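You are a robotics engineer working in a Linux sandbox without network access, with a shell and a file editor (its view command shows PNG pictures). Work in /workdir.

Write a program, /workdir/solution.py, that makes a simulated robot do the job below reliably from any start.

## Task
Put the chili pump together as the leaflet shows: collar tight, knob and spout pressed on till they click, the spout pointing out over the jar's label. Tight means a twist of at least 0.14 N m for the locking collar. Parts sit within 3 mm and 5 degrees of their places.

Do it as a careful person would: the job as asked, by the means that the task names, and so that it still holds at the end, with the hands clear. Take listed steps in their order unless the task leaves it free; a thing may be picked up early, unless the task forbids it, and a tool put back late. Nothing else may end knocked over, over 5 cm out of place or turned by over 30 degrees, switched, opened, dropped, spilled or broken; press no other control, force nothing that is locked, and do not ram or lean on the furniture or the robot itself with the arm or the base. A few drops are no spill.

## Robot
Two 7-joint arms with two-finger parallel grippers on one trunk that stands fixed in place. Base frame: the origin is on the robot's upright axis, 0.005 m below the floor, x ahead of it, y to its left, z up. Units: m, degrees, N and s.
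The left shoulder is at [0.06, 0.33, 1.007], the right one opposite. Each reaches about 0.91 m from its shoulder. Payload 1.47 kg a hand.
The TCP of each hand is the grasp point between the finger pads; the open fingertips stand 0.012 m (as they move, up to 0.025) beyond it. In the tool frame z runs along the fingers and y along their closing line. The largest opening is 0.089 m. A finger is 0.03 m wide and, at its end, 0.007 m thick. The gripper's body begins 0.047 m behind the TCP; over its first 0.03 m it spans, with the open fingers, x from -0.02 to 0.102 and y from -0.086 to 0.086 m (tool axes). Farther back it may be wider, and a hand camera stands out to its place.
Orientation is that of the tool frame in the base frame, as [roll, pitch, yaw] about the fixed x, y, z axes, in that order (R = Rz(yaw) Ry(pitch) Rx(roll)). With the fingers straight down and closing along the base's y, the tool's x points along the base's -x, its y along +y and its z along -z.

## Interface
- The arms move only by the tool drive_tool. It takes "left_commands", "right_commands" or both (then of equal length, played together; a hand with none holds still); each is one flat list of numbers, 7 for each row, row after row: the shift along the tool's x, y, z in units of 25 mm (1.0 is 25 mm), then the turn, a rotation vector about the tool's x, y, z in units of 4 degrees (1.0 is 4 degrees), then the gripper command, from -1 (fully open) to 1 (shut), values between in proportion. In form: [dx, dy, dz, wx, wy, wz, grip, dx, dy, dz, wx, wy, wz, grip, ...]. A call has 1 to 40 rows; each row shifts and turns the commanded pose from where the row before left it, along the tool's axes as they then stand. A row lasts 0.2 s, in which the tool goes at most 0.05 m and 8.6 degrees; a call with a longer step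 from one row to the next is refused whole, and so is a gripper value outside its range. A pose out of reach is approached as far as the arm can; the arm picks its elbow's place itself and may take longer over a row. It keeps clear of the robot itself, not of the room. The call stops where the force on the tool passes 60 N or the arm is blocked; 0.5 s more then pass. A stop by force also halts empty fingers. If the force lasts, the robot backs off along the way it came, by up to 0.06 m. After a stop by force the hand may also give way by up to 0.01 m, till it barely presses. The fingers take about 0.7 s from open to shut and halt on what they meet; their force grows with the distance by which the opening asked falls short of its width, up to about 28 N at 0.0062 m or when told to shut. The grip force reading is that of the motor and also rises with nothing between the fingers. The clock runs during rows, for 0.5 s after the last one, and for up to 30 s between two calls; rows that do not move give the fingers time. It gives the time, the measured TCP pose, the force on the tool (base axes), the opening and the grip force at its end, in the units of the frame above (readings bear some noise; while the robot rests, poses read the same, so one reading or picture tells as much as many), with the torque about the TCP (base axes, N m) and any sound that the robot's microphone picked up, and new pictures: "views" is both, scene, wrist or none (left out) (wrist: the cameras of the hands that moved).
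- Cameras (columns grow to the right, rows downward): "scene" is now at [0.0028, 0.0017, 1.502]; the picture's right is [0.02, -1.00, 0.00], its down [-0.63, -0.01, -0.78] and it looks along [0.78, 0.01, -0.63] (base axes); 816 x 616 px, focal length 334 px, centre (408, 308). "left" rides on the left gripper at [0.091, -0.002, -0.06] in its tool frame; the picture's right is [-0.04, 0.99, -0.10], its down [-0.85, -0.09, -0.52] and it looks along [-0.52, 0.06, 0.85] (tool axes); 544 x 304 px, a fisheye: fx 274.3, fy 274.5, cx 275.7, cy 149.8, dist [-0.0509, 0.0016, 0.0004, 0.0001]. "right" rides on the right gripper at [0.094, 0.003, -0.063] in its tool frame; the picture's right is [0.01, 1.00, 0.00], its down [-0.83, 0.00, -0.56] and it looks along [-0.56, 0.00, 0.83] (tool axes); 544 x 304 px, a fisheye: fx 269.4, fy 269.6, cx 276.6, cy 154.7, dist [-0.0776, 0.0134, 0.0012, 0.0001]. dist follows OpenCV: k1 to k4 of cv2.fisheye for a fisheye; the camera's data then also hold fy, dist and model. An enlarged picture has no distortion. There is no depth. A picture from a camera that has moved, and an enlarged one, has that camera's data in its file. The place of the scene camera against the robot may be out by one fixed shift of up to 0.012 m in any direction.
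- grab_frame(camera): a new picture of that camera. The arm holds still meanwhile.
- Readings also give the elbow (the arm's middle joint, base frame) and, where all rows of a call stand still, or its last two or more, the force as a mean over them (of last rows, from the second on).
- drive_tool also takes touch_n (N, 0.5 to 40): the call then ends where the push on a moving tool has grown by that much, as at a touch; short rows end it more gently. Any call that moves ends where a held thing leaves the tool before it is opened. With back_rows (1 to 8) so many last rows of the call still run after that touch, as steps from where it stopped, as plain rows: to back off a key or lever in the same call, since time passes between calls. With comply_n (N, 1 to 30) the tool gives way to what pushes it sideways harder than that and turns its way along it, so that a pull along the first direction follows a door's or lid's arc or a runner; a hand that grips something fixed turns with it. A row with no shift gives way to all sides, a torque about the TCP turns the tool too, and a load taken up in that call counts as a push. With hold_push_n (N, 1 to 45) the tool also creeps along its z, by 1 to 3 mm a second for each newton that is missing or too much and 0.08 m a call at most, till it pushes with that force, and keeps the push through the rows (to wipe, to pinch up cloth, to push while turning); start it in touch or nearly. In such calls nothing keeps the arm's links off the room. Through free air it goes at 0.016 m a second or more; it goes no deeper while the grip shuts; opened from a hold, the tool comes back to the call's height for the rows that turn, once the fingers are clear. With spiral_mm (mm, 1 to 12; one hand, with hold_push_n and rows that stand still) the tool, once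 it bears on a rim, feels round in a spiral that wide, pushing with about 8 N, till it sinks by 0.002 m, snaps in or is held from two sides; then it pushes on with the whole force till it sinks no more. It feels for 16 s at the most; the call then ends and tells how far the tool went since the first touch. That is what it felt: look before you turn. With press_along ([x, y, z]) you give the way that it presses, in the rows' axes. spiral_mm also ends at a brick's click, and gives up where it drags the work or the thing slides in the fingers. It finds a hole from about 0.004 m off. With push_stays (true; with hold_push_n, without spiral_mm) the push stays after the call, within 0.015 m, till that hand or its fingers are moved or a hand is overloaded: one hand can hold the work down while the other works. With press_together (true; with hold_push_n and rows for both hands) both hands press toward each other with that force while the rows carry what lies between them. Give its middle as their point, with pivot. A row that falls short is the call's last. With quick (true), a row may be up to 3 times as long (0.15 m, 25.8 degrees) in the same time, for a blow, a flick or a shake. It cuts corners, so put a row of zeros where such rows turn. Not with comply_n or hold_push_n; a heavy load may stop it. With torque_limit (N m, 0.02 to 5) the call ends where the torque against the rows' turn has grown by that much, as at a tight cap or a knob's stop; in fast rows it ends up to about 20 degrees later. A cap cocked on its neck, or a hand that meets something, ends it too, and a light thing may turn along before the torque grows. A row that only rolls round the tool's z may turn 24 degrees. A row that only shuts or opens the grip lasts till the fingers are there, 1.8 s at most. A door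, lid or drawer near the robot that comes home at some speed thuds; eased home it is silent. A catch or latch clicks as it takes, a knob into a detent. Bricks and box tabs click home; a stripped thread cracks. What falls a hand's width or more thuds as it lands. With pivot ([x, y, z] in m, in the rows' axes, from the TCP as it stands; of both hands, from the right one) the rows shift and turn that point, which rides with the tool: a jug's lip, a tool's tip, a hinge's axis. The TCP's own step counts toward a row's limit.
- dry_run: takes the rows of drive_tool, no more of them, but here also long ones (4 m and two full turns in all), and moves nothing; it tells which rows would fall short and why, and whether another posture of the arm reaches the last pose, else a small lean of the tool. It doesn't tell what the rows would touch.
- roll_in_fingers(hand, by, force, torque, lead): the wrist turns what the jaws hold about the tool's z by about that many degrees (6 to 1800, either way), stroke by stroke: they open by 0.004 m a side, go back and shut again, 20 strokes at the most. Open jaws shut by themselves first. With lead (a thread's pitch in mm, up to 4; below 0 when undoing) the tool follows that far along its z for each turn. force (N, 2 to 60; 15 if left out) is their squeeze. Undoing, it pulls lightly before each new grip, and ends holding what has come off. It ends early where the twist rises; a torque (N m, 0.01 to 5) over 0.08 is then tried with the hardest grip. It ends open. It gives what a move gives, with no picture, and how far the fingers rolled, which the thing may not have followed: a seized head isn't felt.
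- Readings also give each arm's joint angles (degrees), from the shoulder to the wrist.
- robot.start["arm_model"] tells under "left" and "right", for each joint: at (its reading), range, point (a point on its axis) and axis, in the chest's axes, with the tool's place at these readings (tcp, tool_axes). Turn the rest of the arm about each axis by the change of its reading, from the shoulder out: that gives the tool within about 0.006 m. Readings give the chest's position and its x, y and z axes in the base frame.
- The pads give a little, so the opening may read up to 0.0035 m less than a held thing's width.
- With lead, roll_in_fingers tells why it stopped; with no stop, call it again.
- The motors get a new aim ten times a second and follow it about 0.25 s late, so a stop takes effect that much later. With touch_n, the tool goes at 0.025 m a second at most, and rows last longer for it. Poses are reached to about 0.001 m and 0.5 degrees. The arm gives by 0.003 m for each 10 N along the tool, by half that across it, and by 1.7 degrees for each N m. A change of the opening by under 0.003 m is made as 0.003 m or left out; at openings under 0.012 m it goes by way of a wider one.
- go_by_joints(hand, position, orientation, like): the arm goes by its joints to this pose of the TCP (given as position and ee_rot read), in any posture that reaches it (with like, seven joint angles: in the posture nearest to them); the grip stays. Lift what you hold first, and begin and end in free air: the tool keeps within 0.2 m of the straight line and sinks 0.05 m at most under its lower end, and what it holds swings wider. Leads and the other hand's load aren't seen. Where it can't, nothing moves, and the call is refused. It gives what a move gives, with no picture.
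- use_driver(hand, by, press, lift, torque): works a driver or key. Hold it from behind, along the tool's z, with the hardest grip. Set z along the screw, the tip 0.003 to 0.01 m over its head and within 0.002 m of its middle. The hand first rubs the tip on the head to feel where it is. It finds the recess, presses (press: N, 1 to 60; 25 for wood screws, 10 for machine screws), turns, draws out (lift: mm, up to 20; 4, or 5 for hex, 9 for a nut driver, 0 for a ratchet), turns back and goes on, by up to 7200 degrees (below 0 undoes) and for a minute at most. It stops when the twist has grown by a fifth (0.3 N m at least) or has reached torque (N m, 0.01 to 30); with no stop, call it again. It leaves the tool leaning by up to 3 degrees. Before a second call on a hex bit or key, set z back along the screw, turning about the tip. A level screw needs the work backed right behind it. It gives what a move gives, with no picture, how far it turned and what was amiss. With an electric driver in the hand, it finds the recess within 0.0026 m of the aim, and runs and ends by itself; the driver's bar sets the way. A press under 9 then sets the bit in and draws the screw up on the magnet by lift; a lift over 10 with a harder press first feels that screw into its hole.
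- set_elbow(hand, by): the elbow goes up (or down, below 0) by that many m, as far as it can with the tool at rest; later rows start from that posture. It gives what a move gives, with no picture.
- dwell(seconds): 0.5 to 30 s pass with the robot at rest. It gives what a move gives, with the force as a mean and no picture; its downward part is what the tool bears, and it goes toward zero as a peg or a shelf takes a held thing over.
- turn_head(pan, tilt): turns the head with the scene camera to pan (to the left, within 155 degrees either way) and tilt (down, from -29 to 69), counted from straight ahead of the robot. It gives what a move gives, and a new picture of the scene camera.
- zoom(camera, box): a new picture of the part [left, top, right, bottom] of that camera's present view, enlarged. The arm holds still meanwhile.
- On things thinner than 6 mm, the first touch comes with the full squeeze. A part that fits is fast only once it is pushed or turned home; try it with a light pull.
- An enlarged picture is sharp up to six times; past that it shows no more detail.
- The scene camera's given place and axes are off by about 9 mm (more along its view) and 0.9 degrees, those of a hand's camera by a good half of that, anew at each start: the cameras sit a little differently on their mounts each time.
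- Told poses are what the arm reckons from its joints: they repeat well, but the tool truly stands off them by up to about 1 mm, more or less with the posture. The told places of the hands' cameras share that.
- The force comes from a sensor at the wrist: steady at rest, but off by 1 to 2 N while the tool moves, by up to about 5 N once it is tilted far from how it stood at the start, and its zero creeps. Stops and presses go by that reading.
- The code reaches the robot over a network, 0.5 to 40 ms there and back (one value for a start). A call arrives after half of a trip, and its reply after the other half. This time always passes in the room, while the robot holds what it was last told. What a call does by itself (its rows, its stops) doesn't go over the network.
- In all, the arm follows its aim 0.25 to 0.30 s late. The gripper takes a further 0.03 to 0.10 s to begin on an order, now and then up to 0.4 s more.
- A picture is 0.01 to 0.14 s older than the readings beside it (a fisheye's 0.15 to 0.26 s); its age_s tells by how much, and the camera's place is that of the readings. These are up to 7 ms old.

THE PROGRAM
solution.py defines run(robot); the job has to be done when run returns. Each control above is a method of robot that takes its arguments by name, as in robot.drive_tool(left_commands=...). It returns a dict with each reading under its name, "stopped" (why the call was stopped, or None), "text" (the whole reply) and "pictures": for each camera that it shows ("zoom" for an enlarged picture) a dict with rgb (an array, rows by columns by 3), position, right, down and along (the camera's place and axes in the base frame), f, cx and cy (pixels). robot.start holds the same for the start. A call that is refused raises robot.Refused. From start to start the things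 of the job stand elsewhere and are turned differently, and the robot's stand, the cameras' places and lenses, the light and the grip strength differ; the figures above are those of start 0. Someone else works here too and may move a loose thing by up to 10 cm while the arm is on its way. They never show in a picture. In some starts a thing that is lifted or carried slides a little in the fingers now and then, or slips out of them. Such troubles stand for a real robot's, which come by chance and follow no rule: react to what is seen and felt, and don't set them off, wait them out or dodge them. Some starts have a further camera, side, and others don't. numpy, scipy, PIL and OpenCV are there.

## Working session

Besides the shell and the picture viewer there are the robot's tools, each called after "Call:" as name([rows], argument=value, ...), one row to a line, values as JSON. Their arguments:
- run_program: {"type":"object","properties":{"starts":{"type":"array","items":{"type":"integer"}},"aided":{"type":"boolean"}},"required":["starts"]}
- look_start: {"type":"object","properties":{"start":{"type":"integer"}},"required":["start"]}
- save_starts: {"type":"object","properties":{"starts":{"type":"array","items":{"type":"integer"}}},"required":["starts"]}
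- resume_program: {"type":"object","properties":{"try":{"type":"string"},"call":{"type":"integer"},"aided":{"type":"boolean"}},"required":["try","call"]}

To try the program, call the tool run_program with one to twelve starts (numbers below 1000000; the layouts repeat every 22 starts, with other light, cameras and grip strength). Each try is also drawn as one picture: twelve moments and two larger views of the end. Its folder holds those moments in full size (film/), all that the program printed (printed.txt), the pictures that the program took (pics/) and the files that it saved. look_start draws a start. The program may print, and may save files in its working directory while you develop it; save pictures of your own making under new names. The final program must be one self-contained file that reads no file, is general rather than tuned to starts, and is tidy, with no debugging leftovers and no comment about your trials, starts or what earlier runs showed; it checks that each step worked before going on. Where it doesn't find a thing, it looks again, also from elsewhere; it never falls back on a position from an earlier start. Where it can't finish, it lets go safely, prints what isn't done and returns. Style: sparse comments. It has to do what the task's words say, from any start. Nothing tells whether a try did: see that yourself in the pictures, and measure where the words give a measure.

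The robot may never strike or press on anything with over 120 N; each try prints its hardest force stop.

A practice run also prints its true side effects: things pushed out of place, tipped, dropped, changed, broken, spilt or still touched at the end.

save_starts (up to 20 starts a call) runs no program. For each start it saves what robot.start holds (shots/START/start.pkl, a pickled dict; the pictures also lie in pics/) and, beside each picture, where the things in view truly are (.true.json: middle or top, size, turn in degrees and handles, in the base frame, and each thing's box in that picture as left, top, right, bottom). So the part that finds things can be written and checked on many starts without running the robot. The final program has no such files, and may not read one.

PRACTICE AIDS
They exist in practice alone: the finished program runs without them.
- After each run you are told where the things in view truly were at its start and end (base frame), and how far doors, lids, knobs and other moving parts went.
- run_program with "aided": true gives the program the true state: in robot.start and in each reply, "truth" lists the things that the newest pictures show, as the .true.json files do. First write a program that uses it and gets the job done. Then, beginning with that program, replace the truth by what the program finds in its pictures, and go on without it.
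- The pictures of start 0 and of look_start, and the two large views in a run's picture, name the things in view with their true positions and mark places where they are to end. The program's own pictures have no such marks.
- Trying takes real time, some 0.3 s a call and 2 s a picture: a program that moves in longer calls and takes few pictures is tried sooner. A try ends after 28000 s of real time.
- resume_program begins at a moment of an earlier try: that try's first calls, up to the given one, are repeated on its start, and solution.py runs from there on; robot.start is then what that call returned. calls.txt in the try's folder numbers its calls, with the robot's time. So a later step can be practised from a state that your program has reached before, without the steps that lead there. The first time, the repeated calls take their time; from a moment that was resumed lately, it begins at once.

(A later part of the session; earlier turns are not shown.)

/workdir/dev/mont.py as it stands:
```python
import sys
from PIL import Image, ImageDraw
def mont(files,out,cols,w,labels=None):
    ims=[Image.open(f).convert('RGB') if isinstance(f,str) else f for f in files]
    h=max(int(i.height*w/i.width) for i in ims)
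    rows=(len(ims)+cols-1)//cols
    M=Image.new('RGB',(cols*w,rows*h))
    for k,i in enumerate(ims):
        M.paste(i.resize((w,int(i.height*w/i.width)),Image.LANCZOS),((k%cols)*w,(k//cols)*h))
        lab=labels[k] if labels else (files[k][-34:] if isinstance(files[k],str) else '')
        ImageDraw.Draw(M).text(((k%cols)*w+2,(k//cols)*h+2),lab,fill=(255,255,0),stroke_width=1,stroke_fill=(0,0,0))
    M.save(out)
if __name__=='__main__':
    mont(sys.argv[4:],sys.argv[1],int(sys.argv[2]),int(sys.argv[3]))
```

```bash
cd /workdir && cat src/e_arm.py src/f_world.py
```

```text
# ---------------------------------------------------------------- arms

OPEN = 0.089
ARM_RADIUS = 0.09
REST = np.array([0.28, 0, 0.14])  # where an idle hand waits, from its shoulder
DOWN = turn('x', 180)


class Gripper:
    """The gripper at one opening. Its housing is to keep more distance from things than its fingers."""

    def __init__(self, width):
        self.shape, half, tip = Shape(1), width / 2, fingertip(width)
        for s in (-1, 1):
            self.shape.block((-0.015, 0.015), (s * half, s * (half + 0.007)), (tip - 0.045, tip))
            self.shape.block((-0.009, 0.009), (s * half, s * (half + 0.014)), (tip - 0.045, tip - 0.009))
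        fingers = self.shape.skin(0.0076)
        for s in (-1, 1):
            self.shape.block((-0.017, 0.017), (s * (half + 0.004), s * (half + 0.028)), (-0.05, tip - 0.042))
        self.shape.block((-0.012, 0.012), (-half - 0.042, half + 0.042), (-0.085, -0.045))
        self.shape.block((-0.024, 0.024), (-0.055, 0.055), (-0.08, -0.047))
        self.shape.block((-0.06, 0.038), (-0.052, 0.052), (-0.15, -0.078))
        self.shape.rod((0, 0, -0.15), (0, 0, -0.29), 0.046, False)
        self.screen = copy.copy(self.shape)
        self.shape.block((0.078, 0.114), (-0.022, 0.022), (-0.088, -0.048))
        self.shape.rod((0.095, 0, -0.085), (0.04, 0, -0.135), 0.015, False)
        housing = self.shape.skin(0.022)
        self.points = np.vstack([fingers, housing[housing[:, 2] < tip - 0.0455]])
        self.corners = self.shape.skin(0.15)


@functools.lru_cache(None)
def gripper(millimetres):
    return Gripper(millimetres / 1000)


class Arm:
    """What an arm can reach with its elbow up, reckoned from the robot's own model of it."""

    def __init__(self, name, start):
        model = start['arm_model'][name]
        chest = pose(np.transpose(start['chest axes']), start['chest position'])
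        points, axes = np.array(model['point']), unit(model['axis'])
        along = unit(model['tcp'] - points[6])
        self.name, self.shoulder = name, apply(chest, points[1])
        self.chest, self.points, self.axes, self.angles = chest, points, axes, np.array(model['at'])
        self.twists = [shift(*p) @ np.pad(np.cross(np.eye(3), a), (0, 1)) @ shift(*-p) for p, a in zip(points, axes)]
        self.tcp = pose(np.transpose(model['tool_axes']), model['tcp'])
        self.upper, self.fore = norm(points[3] - points[1]), norm(points[4] - points[3])
        self.length, self.crank = (model['tcp'] - points[4]) @ along, norm(np.cross(points[6] - points[4], along))
        self.kink = np.arcsin(norm(np.cross(axes[4], unit(points[4] - points[3]))))
        self.roll_sign = np.sign(axes[6] @ along)
        side = np.sign(self.shoulder[1])
        self.rest = shift(*self.shoulder + REST) @ turn('z', side * 140) @ DOWN

    def posture(self, tools):
        """For tool poses: elbow, wrist, stretch (1 is straight), and the last three joints' angles."""
        along = tools[..., :3, 2]
        hub = tools[..., :3, 3] - self.length * along - self.shoulder
        forearm = unit(hub) - 0.4 * UP
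        for _ in range(4):
            outward = unit(forearm - along * (forearm * along).sum(-1, keepdims=True))
            wrist = hub - self.crank * outward
            span, line, level = norm(wrist)[..., None], unit(wrist), unit(np.cross(UP, wrist))
            rise = np.cross(line, level)
            part = np.clip((span ** 2 + self.upper ** 2 - self.fore ** 2) / (2 * span), -self.upper, self.upper)
            height = np.sqrt(self.upper ** 2 - part ** 2)
            dip = np.arctan2(height, span - part) + self.kink
            forearm = line * np.cos(dip) - rise * np.sin(dip)
        roll = np.degrees(np.arctan2(-(tools[..., :3, 1] * outward).sum(-1), (tools[..., :3, 0] * outward).sum(-1)))
        return (self.shoulder + line * part + rise * height, self.shoulder + wrist, span[..., 0] / (self.upper + self.fore),
                angle(np.cross(forearm, along), level), angle(forearm, along), roll)

    def strain(self, tools, slack=0):
        """A cost for each tool pose, infinite where it is out of reach. Slack (0 to 1) uses up the margins."""
        _, _, stretch, twist, bend, roll = self.posture(tools)
        cost = ((np.maximum(stretch - 0.92, 0) / 0.07) ** 2 + (twist / 150) ** 2 + (np.maximum(35 - bend, 0) / 25) ** 2
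                + (roll / 190) ** 4 + (angle(tools[..., :3, 2], -UP) / 55) ** 2)
        fine = ((0.45 < stretch) & (stretch < 0.982 + 0.012 * slack) & (twist < 140 + 15 * slack)
                & (bend > 12 - 5 * slack) & (bend < 135 + 10 * slack) & (np.abs(roll) < 157 + 11 * slack))
        return np.where(fine, cost, np.inf)

    def chain(self, angles):
        """For rows of joint angles: the arm's spine, its Jacobian and the tool's pose."""
        frames = [np.tile(self.chest, (len(angles), 1, 1))]
        for twist, change in zip(self.twists, np.radians(angles - self.angles).T[..., None, None]):
            frames.append(frames[-1] @ (np.eye(4) + np.sin(change) * twist + (1 - np.cos(change)) * twist @ twist))
        joints = np.stack([apply(T, [point])[:, 0] for T, point in zip(frames, self.points)], 1)
        axes = np.stack([T[:, :3, :3] @ axis for T, axis in zip(frames, self.axes)], 1)
        tools, spine = frames[-1] @ self.tcp, joints[:, [1, 2, 3, 4, 4, 6]]
        spine[:, [1, 3]] += (axes * (axes * (joints[:, [3]] - joints)).sum(-1, keepdims=True))[:, [2, 4]]
        return spine, np.dstack([np.cross(axes, tools[:, None, :3, 3] - joints), axes]).transpose(0, 2, 1), tools

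    def follow(self, angles, tool):
        """The joint angles after a small move of the tool: the robot changes them as little as it can."""
        _, jacobians, tools = self.chain(angles)
        errors = np.c_[tool[:3, 3] - tools[:, :3, 3], rotvec(tool[:3, :3] @ inv(tools[:, :3, :3]))]
        return angles + np.degrees(np.linalg.pinv(jacobians, 0.003) @ errors[..., None])[..., 0]

    def swings(self, angles, count=5):
        """Joint angles with the elbow swung round step by step, to either side, while the tool stays."""
        _, jacobians, (tool,) = self.chain(angles[None])
        steps, ways = [np.array([angles, angles])], np.linalg.svd(jacobians)[2][:, -1] * [[1], [-1]]
        for _ in range(count):
            idle = np.linalg.svd(self.chain(steps[-1])[1])[2][:, -1]
            ways = idle * np.sign((idle * ways).sum(1, keepdims=True))
            steps.append(self.follow(self.follow(steps[-1] + 20 * ways, tool), tool))
        return np.array(steps)

    def links(self, angles):
        """The upper arm and the forearm at these joint angles."""
        spine, shape = self.chain(angles[None])[0][0], Shape(1)
        for a, b, radius in zip(spine, spine[1:], (0.09, 0.07, 0.07, 0.07)):
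            shape.rod(a + 0.05 * unit(a - b), b + 0.05 * unit(b - a), radius, False)
        return Thing(self.name + ' arm', shape, np.eye(4))


# ---------------------------------------------------------------- what is where

class Trouble(Exception):
    pass


class NoWay(Trouble):
    pass


def make(name, T):
    return Thing(name, SHAPES[name], T)


def inside(outline, points):
    """How far points lie inside a convex outline, seen from above."""
    return -(points[..., :2] @ outline[:, :2].T + outline[:, 2]).max(-1)


class World:
    def __init__(self):
        self.things = {}
        self.fitted = []  # the parts that sit in their places
        self.table, self.walls = None, np.array([(0, 1, -0.53), (0, -1, -0.53)])

    @property
    def level(self):
        return self.things['board'].at[2] if 'board' in self.things else 0

    def set_table(self, corners):
        """Every edge of the table but the front one may have a wall along it."""
        self.table = ConvexHull(corners).equations
        self.walls = self.table[self.table[:, 2] < 0]

    def besides(self, *names):
        return [thing for thing in self.things.values() if thing.name not in names]

    def tall(self, *names):
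        return [thing for thing in self.besides(*names) if thing.middle[2] + thing.shape.radius > self.level + 0.13]

    def seat(self, name):
        return self.things['jar' if name == 'body' else 'body'].pose @ SEATS[name]

    def reseat(self):
        """The jar and the fitted parts go by where the body was seen."""
        for name in self.fitted[1:]:
            self.things[name] = make(name, self.seat(name))
        if self.fitted:
            self.things['jar'] = make('jar', self.things['body'].pose @ inv(SEATS['body']))

    def misfit(self, name):
        """How the part stands against its place: sideways, too high, tilted, turned."""
        T = inv(self.seat(name)) @ self.things[name].pose
        probe = UP * (PLATE_UNDER if name == 'body' else 0.005)
        away = apply(T, probe) - probe
        return norm(away[:2]), away[2], angle(T[:3, 2], UP), 0 if name in ROUND else heading(T[:3, 0])

    def entered(self, name):
        sideways, high, tilt, yaw = self.misfit(name)
        if name == 'body':
            return sideways < 0.02 and -0.006 < high < 0.03 and abs(yaw) < 30
        return sideways < 0.006 and -0.006 < high < ENTRY[name] - 0.003 and tilt < 20

    def rise(self, name):
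        """How far above its place a part has to be brought before it is lowered."""
        return self.misfit(name)[1] + 0.004 if self.entered(name) else ENTRY[name] + 0.016

    def clearance(self, points, things):
        flat = points.reshape(-1, 3)
        free = np.minimum(np.minimum(flat[:, 2] - self.level, inside(self.walls, flat)), 0.05)
        for thing in things:
            near = norm(flat - thing.middle) < thing.shape.radius + 0.05
            free[near] = np.minimum(free[near], thing.distance(flat[near]))
        return free.reshape(points.shape[:-1])

    def hand_clearance(self, tools, points, things):
        margin = np.clip((-points[:, 2] - 0.02) / 6, 0, 0.015)
        return (self.clearance(apply(tools, points), things) - margin).min(-1)

    def forearm_clear(self, arm, tools, things):
        elbow, wrist = arm.posture(tools)[:2]
        points = np.vstack([wrist + share * (elbow - wrist) - 0.03 * UP for share in (0, 0.15, 0.3, 0.45)])
        clear = inside(self.walls, points) > ARM_RADIUS + 0.01
        for thing in things:
            near = norm(points - thing.middle) < thing.shape.radius + 0.055
            clear[near] &= thing.distance(points[near]) > 0.055
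        return clear.reshape(4, -1).all(0)

    def ground(self, centre, radius, step):
        """A grid of spots on the table and on the board."""
        ticks = np.arange(-radius, radius, step)
        spots = np.stack(np.meshgrid(centre[0] + ticks, centre[1] + ticks, [self.level]), -1).reshape(-1, 3)
        spots = spots[inside(self.table, spots) > -0.02]
        spots[:, 2] += BOARD_TOP * (self.past_board(spots) < 0)
        return spots

    def rest_on_table(self, name):
        """A part that lies on the table or the board tells their height better than a look from afar."""
        part, board = self.things[name], self.things['board']
        points = part.point(part.shape.points)
        high = (points[:, 2] - self.level - BOARD_TOP * (self.past_board(points) < -0.004)).min()
        if abs(high) < 0.007:
            board.pose = shift(z=high) @ board.pose

    def past_board(self, spots):
        return (np.abs(apply(inv(self.things['board'].pose), spots)[:, :2]) - BOARD_HALF).max(1)

    def free_spots(self, name):
        """Flat spots with room for a part, and how much room is to spare at each."""
        footprint = {'body': 0.06, 'spout': 0.052}.get(name, 0.024)
        spots = self.ground(self.things['board'].at, 0.5, 0.015)
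        room = np.minimum(inside(self.table, spots) - 0.03, 3 * (np.abs(self.past_board(spots)) - footprint) + footprint)
        for thing, height in itertools.product(self.besides(name, 'board'), (0.01, 0.11)):
            room = np.minimum(room, thing.distance(spots + height * UP) - 0.035 * (name == 'body'))
        for radius, _, x, y in BOARD_PEGS:
            room = np.minimum(room, norm(spots - self.things['board'].point((x, y, BOARD_TOP))) - radius)
        room -= footprint
        return spots[room > 0.015], room[room > 0.015]

    def handy_spots(self, name, arms):
        """A few free spots near both arms, with a cost for being crowded or close to the table's edge."""
        spots, room = self.free_spots(name)
        distances = np.array([norm((spots - arm.shoulder)[:, :2]) for arm in arms])
        crowding = 3 * np.maximum(0.045 - room, 0) + np.maximum(0.16 - inside(self.table, spots), 0)
        wish, chosen = 0.6 * distances.max(0) + 0.4 * distances.min(0) + crowding, []
        while len(chosen) < 8 and np.isfinite(wish).any():
            chosen.append(wish.argmin())
            wish[norm(spots - spots[chosen[-1]]) < 0.07] = np.inf
        return spots[chosen], 10 * crowding[chosen]
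```

```bash
cd /workdir && cat src/g_plan.py; cat dev/debug.py
```

```text
# ---------------------------------------------------------------- choosing grasps and ways

SPARE = 0.012  # the fingers open this much wider than a part
STANDOFF, LIFT = 0.06, 0.035


class Grasps:
    """Tool poses in a part's frame, with the width that each grips and a cost."""

    def __init__(self, rows):
        self.poses, self.widths, self.costs = (np.array(column) for column in zip(*rows))

    def __getitem__(self, kept):
        return Grasps(zip(self.poses[kept], self.widths[kept], self.costs[kept]))

    def cheapest(self, cost, count):
        """So many of the cheapest grasps for each direction of the hand."""
        directions = np.unique(self.poses[:, :3, :3].round(3) + 0, axis=0, return_inverse=True)[1].ravel()
        order = np.argsort(cost)[:max(1, np.isfinite(cost).sum())]
        return self[np.concatenate([order[directions[order] == k][:count] for k in np.unique(directions)])]

    def free(self):
        return Grasps(zip(self.poses, self.widths, 0 * self.costs))


def pinches(handle, width, half_length, depths, azimuths, extra=lambda azimuth: 0):
    """The ways to pinch a cylinder that lies along the handle's z."""
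    line = np.outer(np.linspace(-half_length, half_length, 15), UP)
    for tilt, aside, depth in itertools.product(range(-140, 141, 10), (-0.008, -0.004, 0, 0.004, 0.008), depths):
        pad = turn('y', tilt) @ DOWN @ shift(aside, 0, depth)
        x, _, z = apply(inv(pad), line).T
        covered = np.mean((np.abs(x) < 0.0135) & (z < -0.001) & (z > -0.04))
        cost = 3 * (1 - covered) ** 2 + 15 * abs(aside) + 0.3 * (1 - depth / max(depths))
        for azimuth in azimuths:
            yield handle @ turn('z', azimuth) @ pad @ shift(z=-fingertip(width)), width, cost + extra(azimuth)


def opened(width):
    return gripper(round((width + SPARE) * 1000))


@functools.lru_cache(None)
def grasps_of(name):
    shallow = (0.003, 0.0055, 0.008)
    if name == 'body':  # it swings in the fingers unless they close along its long side
        rows = pinches(shift(0, BARREL_Y, 0.143), 0.032, 0.019, (0.012, 0.02), range(0, 360, 20),
                       lambda azimuth: 7 * abs(np.sin(np.radians(azimuth))))
    elif name == 'spout':
        tube = pose(rotation(swing(UP, SPOUT_PATH[6] - SPOUT_PATH[5])), SPOUT_PATH[5:7].mean(0))
        rows = [*pinches(shift(z=0.012), 0.022, 0.008, (0.001, *shallow), np.add.outer((0, 180), (-30, -15, 0, 15, 30, 90)).ravel()),
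                *pinches(tube, 0.010, 0.012, (0.003,), (0, 180), lambda azimuth: 3)]
    else:
        height, width, half_length, depths = {'plunger': (0.088, 0.008, 0.012, (0.004, 0.008, 0.014)),
                                              'collar': (0.011, 0.044, 0.008, shallow),
                                              'knob': (0.011, 0.036, 0.007, shallow)}[name]
        rows = pinches(shift(z=height), width, half_length, depths, [0])
    return Grasps([row for row in rows if SHAPES[name].distance(apply(row[0], opened(row[1]).points)).min() > 0.003])


def twins(name, T):
    """The poses that look the same as this one."""
    if name not in ROUND:
        return T[None]
    start = heading(T[2]) if abs(T[2, 2]) < 0.9 else 0
    return T @ spins(start + np.arange(0, 360, 15))


class Options:
    """Tool poses and costs: a row for each pose of a part, a column for each grasp. The costs are hopeful till checked."""

    def __init__(self, tools, cost, widths):
        self.tools, self.cost, self.widths = tools, cost, widths
        self.checked = np.zeros(cost.shape, bool)

    def joined(self, other):
        return Options(np.vstack([self.tools, other.tools]), np.vstack([self.cost, other.cost]), self.widths)


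class Choice:
    def __init__(self, cost=np.inf, arm=None, tools=(), width=None):
        self.cost, self.arm, self.tools, self.width = cost, arm, tools, width


def best_of(choices, complaint):
    best = min(choices, key=lambda choice: choice.cost)
    if not best.arm:
        raise Trouble(complaint)
    return best


class Planner:
    def __init__(self, world, arms):
        self.world, self.arms = world, arms
        self.tried = []  # tool poses already used on this part: a second try is better made another way

    def options(self, arm, name, poses, grasps, rise=LIFT, extra=0, slack=0):
        """Grasps of a part in several poses, with room to rise from there. Slack uses up the margins."""
        tools = poses[:, None] @ grasps.poses
        cost = np.where(tools[..., 2, 2] < -0.25 + 0.15 * slack, grasps.costs + np.reshape(extra, (-1, 1)), np.inf)
        for move, ease, weight in ((lambda T: T, 0, 0.6), (lambda T: shift(z=rise) @ T, 0.2, 0.4), (backed, 0.4, 0.01)):
            left = np.isfinite(cost)
            cost[left] += weight * arm.strain(move(tools[left]), ease + 0.5 * slack)
        cost[left] += np.where(self.world.forearm_clear(arm, tools[left], self.world.tall(name)), 0, np.inf)
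        for tool in self.tried:
            cost[left] += (norm(tools[left][:, :3] - tool[:3]).max(1) < 0.35) * (norm(tools[left][:, :3, 3] - tool[:3, 3]) < 0.015)
        for width in np.unique(grasps.widths):
            left = np.isfinite(cost) & (grasps.widths == width)
            free = self.world.hand_clearance(closing(tools[left], width), opened(width).corners, self.world.besides(name))
            cost[left] += np.where(free > 0.001 - 0.004 * slack, np.maximum(1 - free / 0.004, 0) ** 2, np.inf)
        return Options(tools, cost, grasps.widths)

    def tightness(self, name, tool, width, slack=0):
        """A cost for how close the opened hand comes to things on its way in."""
        way = np.array([backed(tool, distance) for distance in (0, 0.012, 0.03, STANDOFF)])
        free = self.world.hand_clearance(way, opened(width).points, self.world.besides(name))
        if free.min() < 0.001 - 0.004 * slack:
            return np.inf
        return 1.5 * max(1 - free[1:].min() / 0.01, 0) ** 2 + 2 * max(1 - free[0] / 0.0025, 0)

    def choose(self, arm, name, *stages, slack=0):
        """The grasp that is cheapest over all the stages, with its tool pose in each. Only the leaders are checked."""
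        for _ in range(300):
            totals = sum(stage.cost.min(0) for stage in stages)
            leaders = [column for column in np.argsort(totals)[:6] if np.isfinite(totals[column])]
            cells = [(stage, (stage.cost[:, column].argmin(), column)) for column in leaders for stage in stages]
            if not leaders:
                break
            if all(stage.checked[cell] for stage, cell in cells[:len(stages)]):
                tools = [stage.tools[cell] for stage, cell in cells[:len(stages)]]
                return Choice(totals[leaders[0]], arm, tools, stages[0].widths[leaders[0]])
            for stage, cell in cells:
                if not stage.checked[cell]:
                    stage.cost[cell] += self.tightness(name, stage.tools[cell], stage.widths[cell[1]], slack)
                    stage.checked[cell] = True
        return Choice()

    def at_pump(self, arm, name, grasps, slack=0):
        return self.options(arm, name, twins(name, self.world.seat(name)), grasps, self.world.rise(name), 0, slack)

    def settled(self, name, options):
        """The options' costs, after a check of them all."""
        for width in np.unique(options.widths):
            left = np.isfinite(options.cost) & (options.widths == width)
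            free = [self.world.hand_clearance(some, opened(width).points, self.world.besides(name))
                    for some in np.array_split(options.tools[left], 1 + left.sum() // 300)]
            options.cost[left] += np.where(np.concatenate(free) > 0.0015, 0, np.inf)
        return options.cost

    def stopovers(self, name):
        """Poses in which the part may be let go on the table, and what it costs to bring it from there to the pump."""
        shape, grasps = SHAPES[name], grasps_of(name)
        spots, crowding = self.world.handy_spots(name, self.arms)
        places = np.array([shift(*spot) @ spins(range(0, 360, 15)) for spot in spots])
        if name == 'spout':  # stood on its tube a little past upright, it tips over to its other side
            stands = {side * 99: {side * 99: 0, side * 160: 2, side * 169: 3} for side in (1, -1)}
        elif name in ROUND and self.world.things[name].pose[2, 2] < 0.7:
            stands = {a: {a + tip: abs(a) / 30 + abs(tip) / 5 for tip in (0, -9, 9)} for a in (0, 90, -90)}
        else:
            stands = {0: {0: 0}}
        stances = np.array([resting(shape, turn('y', a)) for a in stands])
        low = np.array([apply(stances @ closing(grasp, width), opened(width).corners)[..., 2].min(1).max()
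                        for grasp, width in zip(grasps.poses, grasps.widths)])
        useless = np.isinf(np.min([self.at_pump(arm, name, grasps).cost for arm in self.arms], axis=(0, 1)))
        grasps = grasps.cheapest(np.where(low > 0.002, grasps.costs + useless, np.inf), 2)
        poses = (places @ stances[:, None, None]).reshape(-1, 4, 4)
        looks = poses[:, :3, 2 * (name in ROUND):].reshape(len(poses), -1)
        alike = norm(looks[:, None] - looks) < 0.002
        releases = [(k, resting(shape, turn('y', a)), extra) for k, stand in enumerate(stands.values()) for a, extra in stand.items()]
        stops = shift(z=0.003) @ np.array([places @ T for _, T, _ in releases]).reshape(-1, 4, 4)
        picks = [self.settled(name, self.options(arm, name, poses, grasps)) for arm in self.arms]
        drops = [self.options(arm, name, stops, grasps.free()).cost for arm in self.arms]
        ends = [self.settled(name, self.at_pump(arm, name, grasps.free())).min(0) for arm in self.arms]
        for _ in range(4):
            onward = np.min([pick + end for pick, end in zip(picks, ends)], axis=(0, 2))
            onward = np.where(alike, onward, np.inf).min(1).reshape(len(stands), *places.shape[:2])
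            onward = np.minimum(onward + 2, (onward + np.roll(onward, 1, -1) + np.roll(onward, -1, -1)) / 3)
            costs = np.ravel([onward[k] + 1.5 + extra + (1 + extra) * crowding[:, None] for k, _, extra in releases])
            ends = [np.minimum(end, (drop + costs[:, None]).min(0)) for end, drop in zip(ends, drops)]
        return stops[np.isfinite(costs)], costs[np.isfinite(costs)]

    def route(self, name, holds, picks, slack=0):
        """The best way to the pump with one of these grasps or, if that is awkward, to a stopover."""
        ends = {arm: self.at_pump(arm, name, grasps, slack) for arm, grasps in holds.items()}
        choices = [self.choose(arm, name, *picks[arm], ends[arm], slack=slack) for arm in holds]
        if min(choice.cost for choice in choices) > (9 if name == 'spout' else 4) + 4 * slack:
            poses, costs = self.stopovers(name)
            for arm, grasps in holds.items():
                stops = ends[arm].joined(self.options(arm, name, poses, grasps, LIFT, costs, slack))
                choices.append(self.choose(arm, name, *picks[arm], stops, slack=slack))
        return best_of(choices, f'no hand can bring the {name} to the pump')

    def pick(self, name):
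        """How to take a part so that it can be brought on its way."""
        self.world.rest_on_table(name)
        part, grasps, holds, picks = self.world.things[name], grasps_of(name), {}, {}
        for arm in self.arms:
            cost = self.options(arm, name, twins(name, part.pose), grasps).cost.min(0)
            if name == 'body':
                cost += arm.strain(lifted(part) @ grasps.poses)
            kept = grasps.cheapest(cost, 8)
            holds[arm], picks[arm] = kept.free(), [self.options(arm, name, twins(name, part.pose), kept)]
        return self.route(name, holds, picks)

    def place(self, load):
        """The tool pose at which to set the held part down, and whether that is on the pump."""
        tool, = self.route(load.name, {load.arm: Grasps([(load.grasp, load.width, 0)])}, {load.arm: []}, 1).tools
        return tool, norm((tool @ inv(load.grasp) - self.world.seat(load.name))[:3, 3]) < 0.001

    def lay_aside(self, load):
        """The tool pose at which to lay the held part on a free spot nearby."""
        spots, _ = self.world.free_spots(load.name)
        spots = spots[np.argsort(norm(spots - self.world.things[load.name].at))[:60:6]]
        poses = np.array([shift(*spot) @ resting(SHAPES[load.name], spin @ tilt)
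                          for spot in spots for tilt in rests(load.name, True) for spin in spins(range(0, 360, 20))])
        options = self.options(load.arm, load.name, poses, Grasps([(load.grasp, load.width, 0)]), slack=1)
        return best_of([self.choose(load.arm, load.name, options, slack=1)], f'there is no room for the {load.name}').tools[0]

    def elbow_room(self, arm, angles, tools):
        """Postures to pass through first, so that the arm then follows the tools clear of the walls; or None."""
        starts = arm.swings(angles)
        angles, rooms = starts.reshape(-1, 7), []
        for tool in tools[::2]:
            angles = arm.follow(angles, tool)
            rooms.append(inside(self.world.walls, arm.chain(angles)[0]).min(1).reshape(-1, 2) - ARM_RADIUS)
        least = min(rooms[0][0, 0] - 0.003, 0)
        possible = np.logical_and.accumulate((rooms[0] > least) & (np.abs(starts) <= np.maximum(np.abs(starts[0]), 168)).all(-1))
        cost = (0.3 * np.arange(len(starts))[:, None] + (angles[:, 2].reshape(-1, 2) / 50) ** 2
                + (np.maximum(0.05 - np.array(rooms), 0) ** 2).mean(0) / 0.02 ** 2)
        cost[~possible | (np.min(rooms, 0) < least)] = np.inf
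        steps, side = np.unravel_index(cost.argmin(), cost.shape)
        return starts[1:steps + 1, side] if np.isfinite(cost.min()) else None

    def routes(self, arm, a, b, laden):
        """Key coordinates from a to b, the best first. A load is carried low; an empty hand keeps well over things."""
        low, span = min(a[2], b[2]), norm((b - a)[:2])
        wanted = 0.04 if laden else max(min(max(a[2], b[2]), self.world.level + 0.3) - low, 0)
        share, spin, found = abs((b[2] > a[2]) - min(0.15 / (span + 1e-6), 0.5)), wrap(b[6] - a[6]), []
        for lap, lift, hop, pull, lean, sag in itertools.product((0, 1), (wanted, 0, 0.08, 0.13, 0.2, 0.28), (0, 0.035, 0.09),
                                                                 (0, 0.06, 0.13, 0.22), (1, 0), {False, laden}):
            keys = np.array([a, a, b, b])
            keys[2:, 6] = a[6] + spin - 360 * lap * np.sign(spin)
            outward = keys[1:3, :2] - arm.shoulder[:2]
            keys[1:3, :2] -= pull * unit(outward) * (norm(outward)[:, None] > 0.4)
            keys[1:3, 2] = np.maximum(keys[1:3, 2] + hop, low + lift)
            keys[1:3, 3:6] *= lean
            keys = np.insert(keys, 2, keys[1] + share * (keys[2] - keys[1]), 0)
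            keys[2, 2] = keys[1:4, 2].min() if sag else keys[2, 2]
            height = (keys[2, 2] if laden else keys[1:4, 2].min()) - low
            detour = (2 + 4 * laden) * pull + 0.36 * lap + 0.2 * (1 - lean) + 1.2 * abs(height - wanted)
            found.append((norm(np.diff(keys[:, :3], axis=0)).sum() + detour, keys))
        return [keys for _, keys in sorted(found, key=lambda route: route[0])]

    def way(self, arm, angles, start, goal, points, things, upright, laden):
        """Postures to begin with, and tool poses from start to goal that keep the points, which ride with the tool, clear."""
        world = self.world
        ends = world.hand_clearance(np.array([start, goal]), points, things) - 0.003
        routes = self.routes(arm, coordinates(start, upright), coordinates(goal, upright), laden)
        for care, keys in itertools.product((1, 0.4), routes):
            tools = traced(keys, upright)
            fine = np.isfinite(arm.strain(tools, 1)) & world.forearm_clear(arm, tools, things)
            first = fine.argmax()
            if first < 30 / care and fine[first:].all() and arm.posture(tools[first])[5] * arm.roll_sign * angles[6] > -120 ** 2:
                some = tools[::3]
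                wanted = np.min([end + 0.15 * care * norm(some[:, :3, 3] - T[:3, 3]) for end, T in zip(ends, (start, goal))], 0)
                if all((world.hand_clearance(some[k::4], points, things) > np.minimum(wanted[k::4], 0.022 * care)).all() for k in range(4)):
                    postures = self.elbow_room(arm, angles, tools)
                    if postures is not None:
                        return postures, tools
        raise NoWay('there is no clear way')


def backed(tools, distance=STANDOFF):
    return tools @ shift(z=-distance)


def closing(tools, width):
    """Where the opened hand would reach as far as the fingertips do once they are closed on the part."""
    return tools @ shift(z=fingertip(width) - fingertip(width + SPARE))


def lifted(part):
    """The part's pose when just picked up. The body is also stood upright, about its lowest point."""
    if part.name != 'body':
        return shift(z=LIFT) @ part.pose
    points = part.point(part.shape.points)
    low = points[points[:, 2] < points[:, 2].min() + 0.004].mean(0)
    T = shift(*low) @ pose(rotation(swing(part.pose[:3, 2], UP))) @ shift(*-low) @ part.pose
    return shift(z=LIFT + points[:, 2].min() - apply(T, part.shape.points)[:, 2].min()) @ T


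def coordinates(tool, upright):
    """Place, lean and spin of a tool pose; upright is the tool's turn when there is neither lean nor spin."""
    R = tool[:3, :3] @ upright[:3, :3].T
    lean = swing(UP, R[:, 2])
    return np.r_[tool[:3, 3], lean, heading(rotation(-lean) @ R[:, 0])]


def traced(keys, upright):
    """Tool poses along the key coordinates, about 5 mm or 1.5 degrees apart."""
    rows = [keys[0]]
    for a, b in zip(keys, keys[1:]):
        change = b - a
        steps = max(norm(change[:3]) / 0.005, (np.degrees(norm(change[3:6])) + abs(change[6])) / 1.5)
        rows += list(np.linspace(a, b, int(np.ceil(steps)) + 1)[1:])
    rows = np.array(rows)
    tools = spins(rows[:, 6]) @ upright
    tools[:, :3, :3], tools[:, :3, 3] = rotation(rows[:, 3:6]) @ tools[:, :3, :3], rows[:, :3]
    return tools


# ======== dev hooks
import time as _t, pickle as _p, traceback as _tb
np.set_printoptions(precision=4, suppress=True, linewidth=170)
_D = dict(n=0, truth={}, views=[], job=None, depth=0)
def _log(*a):
    with open('log.txt', 'a') as f: print(f"{_D['job'].rig.state['time_s']:6.1f}" if _D['job'] else '', ' ' * _D['depth'], *a, file=f)
def _pz(T): return f"{T[:3,3].round(4)} lean {angle(T[:3,2],UP):.1f}@{heading(T[:3,2]):.0f} x@{heading(T[:3,0]):.1f}"
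_call = Rig.call
def call(self, control, **k):
    r = _call(self, control, **k)
    for t in r.get('truth') or []: _D['truth'][t['name'].split()[-1]] = t
    if control not in ('zoom', 'grab_frame'):
        h = k.get('hand') or ('left' if 'left_commands' in k else 'right')
        extra = [l.split('; the commanded')[0].replace('the force on the tool changed by as much as was asked', 'TOUCH') for l in r['text'].split('\n') if not l.startswith(('left_', 'right_', 'chest', 'head', 'time_s', 'stops so far', 'truth', 'left joints', 'right joints'))]
        o = {a: b for a, b in k.items() if not a.endswith('commands') and a not in ('pivot', 'press_along', 'position', 'orientation', 'hand')}
        if 'like' in o: o = ('LIKE', np.round(o['like']), r[h + '_joint angles'])
        if _D['job']:
            a = [a for a in self.arms if a.name == h][0]; c = inside(_D['job'].world.walls, a.chain(np.array([r[h + '_joint angles']]))[0]).min()
            if c < .1: extra.append(f'WALL {c:.3f}')
        _log('.', h[0], len(k.get(h + '_commands', [])) // 7, o or '', r[h + '_position'], r[h + '_ee_rot'], 'F', r[h + '_force'], 'Mz', r[h + '_torque'][2], 'w', r[h + '_gripper_width'], *extra)
    return r
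Rig.call = call
def _draw(tag, views, things):
    ims = []
    for v in views:
        im = v.rgb.copy()
        for t in things:
            for p in v.trace(t, _D['job'].world.besides())[2]: cv2.circle(im, tuple(int(x) for x in np.round(p * 16)), 14, (0, 255, 0), -1, cv2.LINE_AA, 4)
        ims.append(np.pad(im, ((0, max(0, 616 - im.shape[0])), (0, 0), (0, 0)))[:616])
    _D['n'] += 1
    if ims: cv2.imwrite(f"d{_D['n']:03d}_{tag}.jpg", np.hstack(ims)[..., ::-1], [1, 80])
    return f"d{_D['n']:03d}"
_shoot = Rig.shoot
def shoot(self, *a):
    _D['views'] = _shoot(self, *a); return _D['views']
Rig.shoot = shoot
def _err(t):
    tr = _D['truth'].get(t.name)
    return '' if not tr else f"err {((t.middle - tr['centre']) * 1000).round(1)} true yaw {tr['yaw']} tilt {tr['tilt']}"
def _wrap(cls, name, after=None, before=None):
    f = getattr(cls, name)
    def g(self, *a, **k):
        if cls is Job: _D['job'] = self if hasattr(self, 'rig') else None
        if before is not False: _log(name, before(self, *a) if before else '')
        _D['depth'] += 1; t0 = _t.process_time()
        try: r = f(self, *a, **k)
        except Trouble as e:
            if not hasattr(e, 'seen'): e.seen = 1; _log('TROUBLE in', name, e)
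            raise
        finally: _D['depth'] -= 1
        if after: _log(name, '->', after(self, r, *a), f'{_t.process_time() - t0:.1f}s')
        return r
    setattr(cls, name, g)
def _dump(tag):
    j = _D['job']; w = j.world
    _p.dump(dict(things={n: t.pose for n, t in w.things.items()}, fitted=w.fitted, level=w.level, table=w.table, angles=[j.rig.reading(a,'joint angles') for a in j.rig.arms], tools=[j.rig.tool(a) for a in j.rig.arms],
                 load=j.load and (j.load.arm.name, j.load.name, j.load.grasp, j.load.width)), open(f"w{_D['n']:03d}_{tag}.pkl", 'wb')); return f"w{_D['n']:03d}"
_wrap(Eyes, 'calibrate_hand', lambda s, r, arm: (r, (offset(s.rig.corrections[arm.name], np.eye(4)) * [1000, 1000, 1000, 57.3, 57.3, 57.3]).round(2)), False)
_wrap(Eyes, 'match_cameras', lambda s, r: (r, s.world.level, (offset(s.rig.corrections['scene'], np.eye(4)) * [1000, 1000, 1000, 57.3, 57.3, 57.3]).round(2), list(s.world.things), _draw('survey', _D['views'], s.world.besides())), False)
_wrap(Eyes, 'check', lambda s, r, t: f"{t.name} {r:.2f} {_pz(t.pose)} {_err(t)} {_draw(t.name, _D['views'], [t])}", False)
_wrap(Eyes, 'best_guess', lambda s, r, n, v, tilts, *a: f"{n} {len(tilts)} {r[0]:.2f}", False)
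_wrap(Planner, 'pick', lambda s, r, *a: (r.arm.name, round(r.cost, 2), _pz(r.tools[0]), _pz(r.tools[1])), lambda s, *a: _dump('pick'))
_wrap(Planner, 'place', lambda s, r, *a: (_pz(r[0]), r[1]), lambda s, *a: _dump('place'))
_wrap(Job, 'prepare')
_wrap(Job, 'travel', None, lambda s, arm, g: arm.name + ' ' + _pz(g))
_wrap(Job, 'advance', lambda s, r, n: (n, r, np.round(s.world.misfit(n), 4)), lambda s, n: n)
_wrap(Job, 'look_at_load', lambda s, r: f"{agreement(s.world.things[s.load.name], _D['views'], s.world.besides()):.2f} {_pz(s.world.things[s.load.name].pose)} {_err(s.world.things[s.load.name])} {_draw('load', _D['views'], [s.world.things[s.load.name]])}", False)
_wrap(Job, 'align', lambda s, r, *a: f"{r is not None and _pz(r)} {_draw('align', _D['views'], [s.world.things[n] for n in {s.load.name, 'body'}])}")
_wrap(Job, 'sink', lambda s, r, h: (r, round((s.rig.tool(s.load.arm) - h)[2, 3], 4)))
_wrap(Job, 'stroke', lambda s, r, *a: (r[0].name, _pz(r[1]), r[3]), False)
for _n in ('bear', 'tighten', 'press', 'let_go', 'set_down', 'peek'): _wrap(Job, _n)
_way = Planner.way
def way(self, arm, angles, start, goal, points, things, *a):
    try: return _way(self, arm, angles, start, goal, points, things, *a)
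    except Trouble:
        _log('NOWAY', _dump('way')); _p.dump((arm.name, angles, start, goal, points, [t.name for t in things], a), open(f"y{_D['n']:03d}.pkl", 'wb')); raise
Planner.way = way
```

```bash
cd /workdir && grep -v ' \. ' runs/034_start6/log.txt | cut -c1-200 | tail -30; ls runs/034_start6 runs/034_start6/pics | head -120 | tr '\n' ' '; cat dev/replay.py dev/lib.py
```

```text
  23.2   travel right [ 0.3401 -0.33    1.1471] lean 180.0@130 x@-140.0
  48.4   calibrate_hand -> (True, array([ 0.76, -4.19,  2.67,  0.14,  0.17,  0.21])) 0.5s
  51.3   travel left [0.3399 0.33   1.1471] lean 155.0@-48 x@137.8
  55.1   travel right [ 0.3401 -0.33    1.1471] lean 150.0@44 x@-135.7
  58.7   match_cameras -> (True, np.float64(0.7376547508142427), array([-6.03, 10.51, -7.52,  0.48,  1.06,  0.15]), ['board'], 'd001') 0.6s
  58.7  best_guess -> body 1 0.73 3.7s
  58.7  check -> body 0.80 [ 0.6474 -0.0062  0.7473] lean 0.0@-8 x@104.6 err [ 1.4 -1.2 -0.7] true yaw 105.0 tilt 0 d002 0.2s
  58.7  best_guess -> jar 1 0.81 1.9s
  58.7  check -> jar 0.79 [0.6639 0.1998 0.7339] lean 0.0@-39 x@26.6 err [ 4.9 -0.2 -4.8] true yaw -153.0 tilt 0 d003 0.2s
  58.7  travel left [0.3399 0.33   1.1471] lean 160.0@-39 x@146.6
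  68.4  travel right [ 0.3401 -0.33    1.1471] lean 150.0@52 x@-128.1
  71.0  match_cameras -> (True, np.float64(0.7343573643529581), array([-0.88,  8.  , -9.11,  0.33,  0.78, -0.01]), ['board', 'body', 'jar'], 'd004') 0.8s
  71.0  best_guess -> leaflet 1 0.78 3.2s
  71.0  check -> leaflet 0.72 [0.7911 0.3628 0.741 ] lean 0.0@23 x@-91.5  d005 0.1s
  71.0  best_guess -> plunger 1 0.68 1.2s
  71.0  check -> plunger 0.77 [ 0.6982 -0.0696  0.7464] lean 0.0@40 x@0.0 err [ 3.2  1.4 -1.8] true yaw 125.0 tilt 0 d006 0.1s
  71.0  best_guess -> collar 1 0.90 0.6s
  71.0  check -> collar 0.94 [ 0.7354 -0.122   0.7437] lean 0.0@29 x@-0.0 err [ 5.4  2.  -4.8] true yaw 29.0 tilt 0 d007 0.1s
  71.0  best_guess -> knob 1 0.95 0.6s
  71.0  check -> knob 0.93 [ 0.5256 -0.1873  0.7357] lean 0.0@161 x@-0.0 err [ 2.6  0.7 -3.3] true yaw 76.0 tilt 0 d008 0.1s
  71.0  best_guess -> spout 2 0.68 2.1s
  71.0  check -> spout 0.82 [ 0.6055 -0.1561  0.7632] lean 98.9@-41 x@-31.3 err [-1.2 -0.4  0.7] true yaw -33.0 tilt 99 d009 0.1s
  71.0  check -> jar 0.79 [0.663  0.2004 0.7344] lean 0.0@112 x@26.8 err [ 4.   0.4 -4.3] true yaw -153.0 tilt 0 d010 0.2s
  71.0  peek 
  71.0   travel left [0.6202 0.3189 1.0553] lean 160.0@0 x@0.5
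  90.0  peek 
  90.0   travel left [0.6202 0.3189 1.0553] lean 160.0@0 x@0.5
  91.4  peek 
  91.4   travel left [0.684  0.18   1.0553] lean 160.0@-12 x@-12.1
  94.8  travel left [0.3399 0.33   1.1471] lean 160.0@-39 x@146.6
runs/034_start6: calls.txt d001_survey.jpg d002_body.jpg d003_jar.jpg d004_survey.jpg d005_leaflet.jpg d006_plunger.jpg d007_collar.jpg d008_knob.jpg d009_spout.jpg d010_jar.jpg film film.png log.txt pics printed.txt solution.py  runs/034_start6/pics: 000_left.json 000_left.png 000_right.json 000_right.png 000_scene.json 000_scene.png 009_zoom.json 009_zoom.png 011_zoom.json 011_zoom.png 012_zoom.json 012_zoom.png 015_zoom.json 015_zoom.png 016_zoom.json 016_zoom.png 026_zoom.json 026_zoom.png 028_zoom.json 028_zoom.png 029_zoom.json 029_zoom.png 032_zoom.json 032_zoom.png 033_zoom.json 033_zoom.png 034_scene.json 034_scene.png 035_scene.json 035_scene.png 036_zoom.json 036_zoom.png 037_scene.json 037_scene.png 038_scene.json 038_scene.png 044_zoom.json 044_zoom.png 045_zoom.json 045_zoom.png 046_zoom.json 046_zoom.png 047_scene.json 047_scene.png 048_zoom.json 048_zoom.png 049_zoom.json 049_zoom.png 050_zoom.json 050_zoom.png 051_zoom.json 051_zoom.png 052_zoom.json 052_zoom.png 053_zoom.json 053_zoom.png 054_zoom.json 054_zoom.png 055_zoom.json 055_zoom.png 056_zoom.json 056_zoom.png 057_zoom.json 057_zoom.png 059_zoom.json 059_zoom.png 060_zoom.json 060_zoom.png 066_zoom.json 066_zoom.png 067_zoom.json 067_zoom.png 068_zoom.json 068_zoom.png 069_scene.json 069_scene.png 070_zoom.json 070_zoom.png 071_zoom.json 071_zoom.png 072_zoom.json 072_zoom.png 073_zoom.json 073_zoom.png 074_zoom.json 074_zoom.png 075_zoom.json 075_zoom.png 076_zoom.json 076_zoom.png 077_zoom.json 077_zoom.png 078_zoom.json 078_zoom.png 079_zoom.json 079_zoom.png 081_zoom.json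 081_zoom.png 082_zoom.json 082_zoom.png from lib import *
import time
class Replay:
    class Refused(Exception): pass
    def __init__(s,k):
        s.R=R=pickle.load(open(f'/workdir/rec/{k}.pkl','rb')); s.start=dict(R['state'],pictures=R['lenses'])
        s.pics=sorted([(n,dict(p,rgb=cv2.imdecode(p['rgb'],1))) for n,p in R['pics']],key=lambda x:x[1]['f']); s.n=0
    def grab_frame(s,camera): return dict(text='',pictures={camera:[p for n,p in s.pics if n=='scene'][0]})
    def zoom(s,camera,box):
        L=s.R['lenses'][camera]; l,t,r,b=box; s.n+=1
        c=(np.array([(l,t),(r,t),(r,b),(l,b)],float)-[L['cx'],L['cy']])/[L['f'],L.get('fy',L['f'])]
        if 'dist' in L: c=cv2.fisheye.undistortPoints(c[None],np.eye(3),np.array(L['dist'],float))[0]; size=np.array([544,544])
        else: size=np.array([816,616])
        f=(size/np.ptp(c,axis=0)).min(); cc=size/2-f*(c.min(0)+c.max(0))/2; out=np.zeros((size[1],size[0],3),np.uint8)
        for n,p in s.pics:
            if n!=camera: continue
            k=f/p['f']; im=cv2.GaussianBlur(p['rgb'],(0,0),.35/k) if k<.7 else p['rgb']
            M=np.array([[k,0,cc[0]-.5-k*(p['cx']-.5)],[0,k,cc[1]-.5-k*(p['cy']-.5)]])
            w=cv2.warpAffine(im,M,tuple(map(int,size)),flags=cv2.INTER_CUBIC,borderMode=cv2.BORDER_REPLICATE); m=cv2.warpAffine((im.max(2)>0).astype(np.uint8),M,tuple(map(int,size)),flags=0)>0
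            out[m]=w[m]; last=p
        return dict(text='',pictures={'zoom':dict(last,rgb=out,f=f,cx=cc[0],cy=cc[1])})
def job(k):
    r=Replay(k); J=Job(r); J.rig.mounts=r.R['mounts']; J.rig.corrections=dict(r.R['corrections']); J.world.things['board']=make('board',r.R['board']); J.T=r.R['truth']; J.r=r
    J.peek=lambda p:None; J.watch=lambda p:None
    return J
import os; os.environ["OMP_NUM_THREADS"]=os.environ["OPENBLAS_NUM_THREADS"]="1"
import glob,pickle,json,sys,os
for f in sorted(glob.glob('/workdir/src/*.py')): exec(compile(open(f).read(),f,'exec'))
from PIL import Image
sys.path.insert(0,'/workdir/dev')
from mont import mont
np.set_printoptions(precision=4,suppress=True,linewidth=170)
def campose(c):
    U,_,V=np.linalg.svd(np.array([c['right'],c['down'],c['along']]).T); return pose(U@V,c['position'])
def loadlog(d):
    L=pickle.load(open(d+'/log.pkl','rb'))
    for c in L: c['rgb']=cv2.imdecode(c['rgb'],1)
    return L
def draw(view,things,others=(),k=1):
    im=cv2.resize(view.rgb,None,fx=k,fy=k,interpolation=cv2.INTER_CUBIC)
    for t in things:
        _,_,px,n,_=view.trace(t,[*things,*others])
        for p in px: cv2.circle(im,tuple(int(v) for v in np.round(((p+.5)*k-.5)*16)),16,(0,255,0),-1,cv2.LINE_AA,4)
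    return Image.fromarray(im)
def rundir(s): return glob.glob(f'/workdir/runs/00[345]_start{s}')[0]
def picview(f,doubt=(0,)*6):
    c=json.load(open(f.replace('.png','.json'))); c['rgb']=np.array(Image.open(f).convert('RGB'))
    return View(c,Thing('cam',None,campose(c),doubt))
def truth(s):
    T={t['name'].split()[-1]:t for f in glob.glob(f'/workdir/shots/{s}/pics/*.true.json') for t in json.load(open(f))['things']}
    if s: T.update({t['name'].split()[-1]:t for t in json.load(open(rundir(s)+'/truth.json'))})
    return T
def grid(ims,cols,f='/workdir/view/a.png',w=None):
    ims=[im if isinstance(im,Image.Image) else Image.fromarray(im) for im in ims]
    if w: ims=[im.resize((w,int(im.size[1]*w/im.size[0])),Image.LANCZOS) for im in ims]
    a,b=max(i.size[0] for i in ims),max(i.size[1] for i in ims)
    W=Image.new('RGB',(a*cols,b*((len(ims)+cols-1)//cols)))
    for i,im in enumerate(ims): W.paste(im,(a*(i%cols),b*(i//cols)))
    W.save(f)
```

```bash
cd /workdir && python dev/mont.py view/a.png 1 1500 runs/034_start6/d010_jar.jpg $(ls runs/034_start7/d*_jar.jpg | sed -n 2p) && python dev/mont.py view/b.png 4 380 $(ls runs/034_start6/pics/*_zoom.png | tail -8)
```

```text
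(no output)
```

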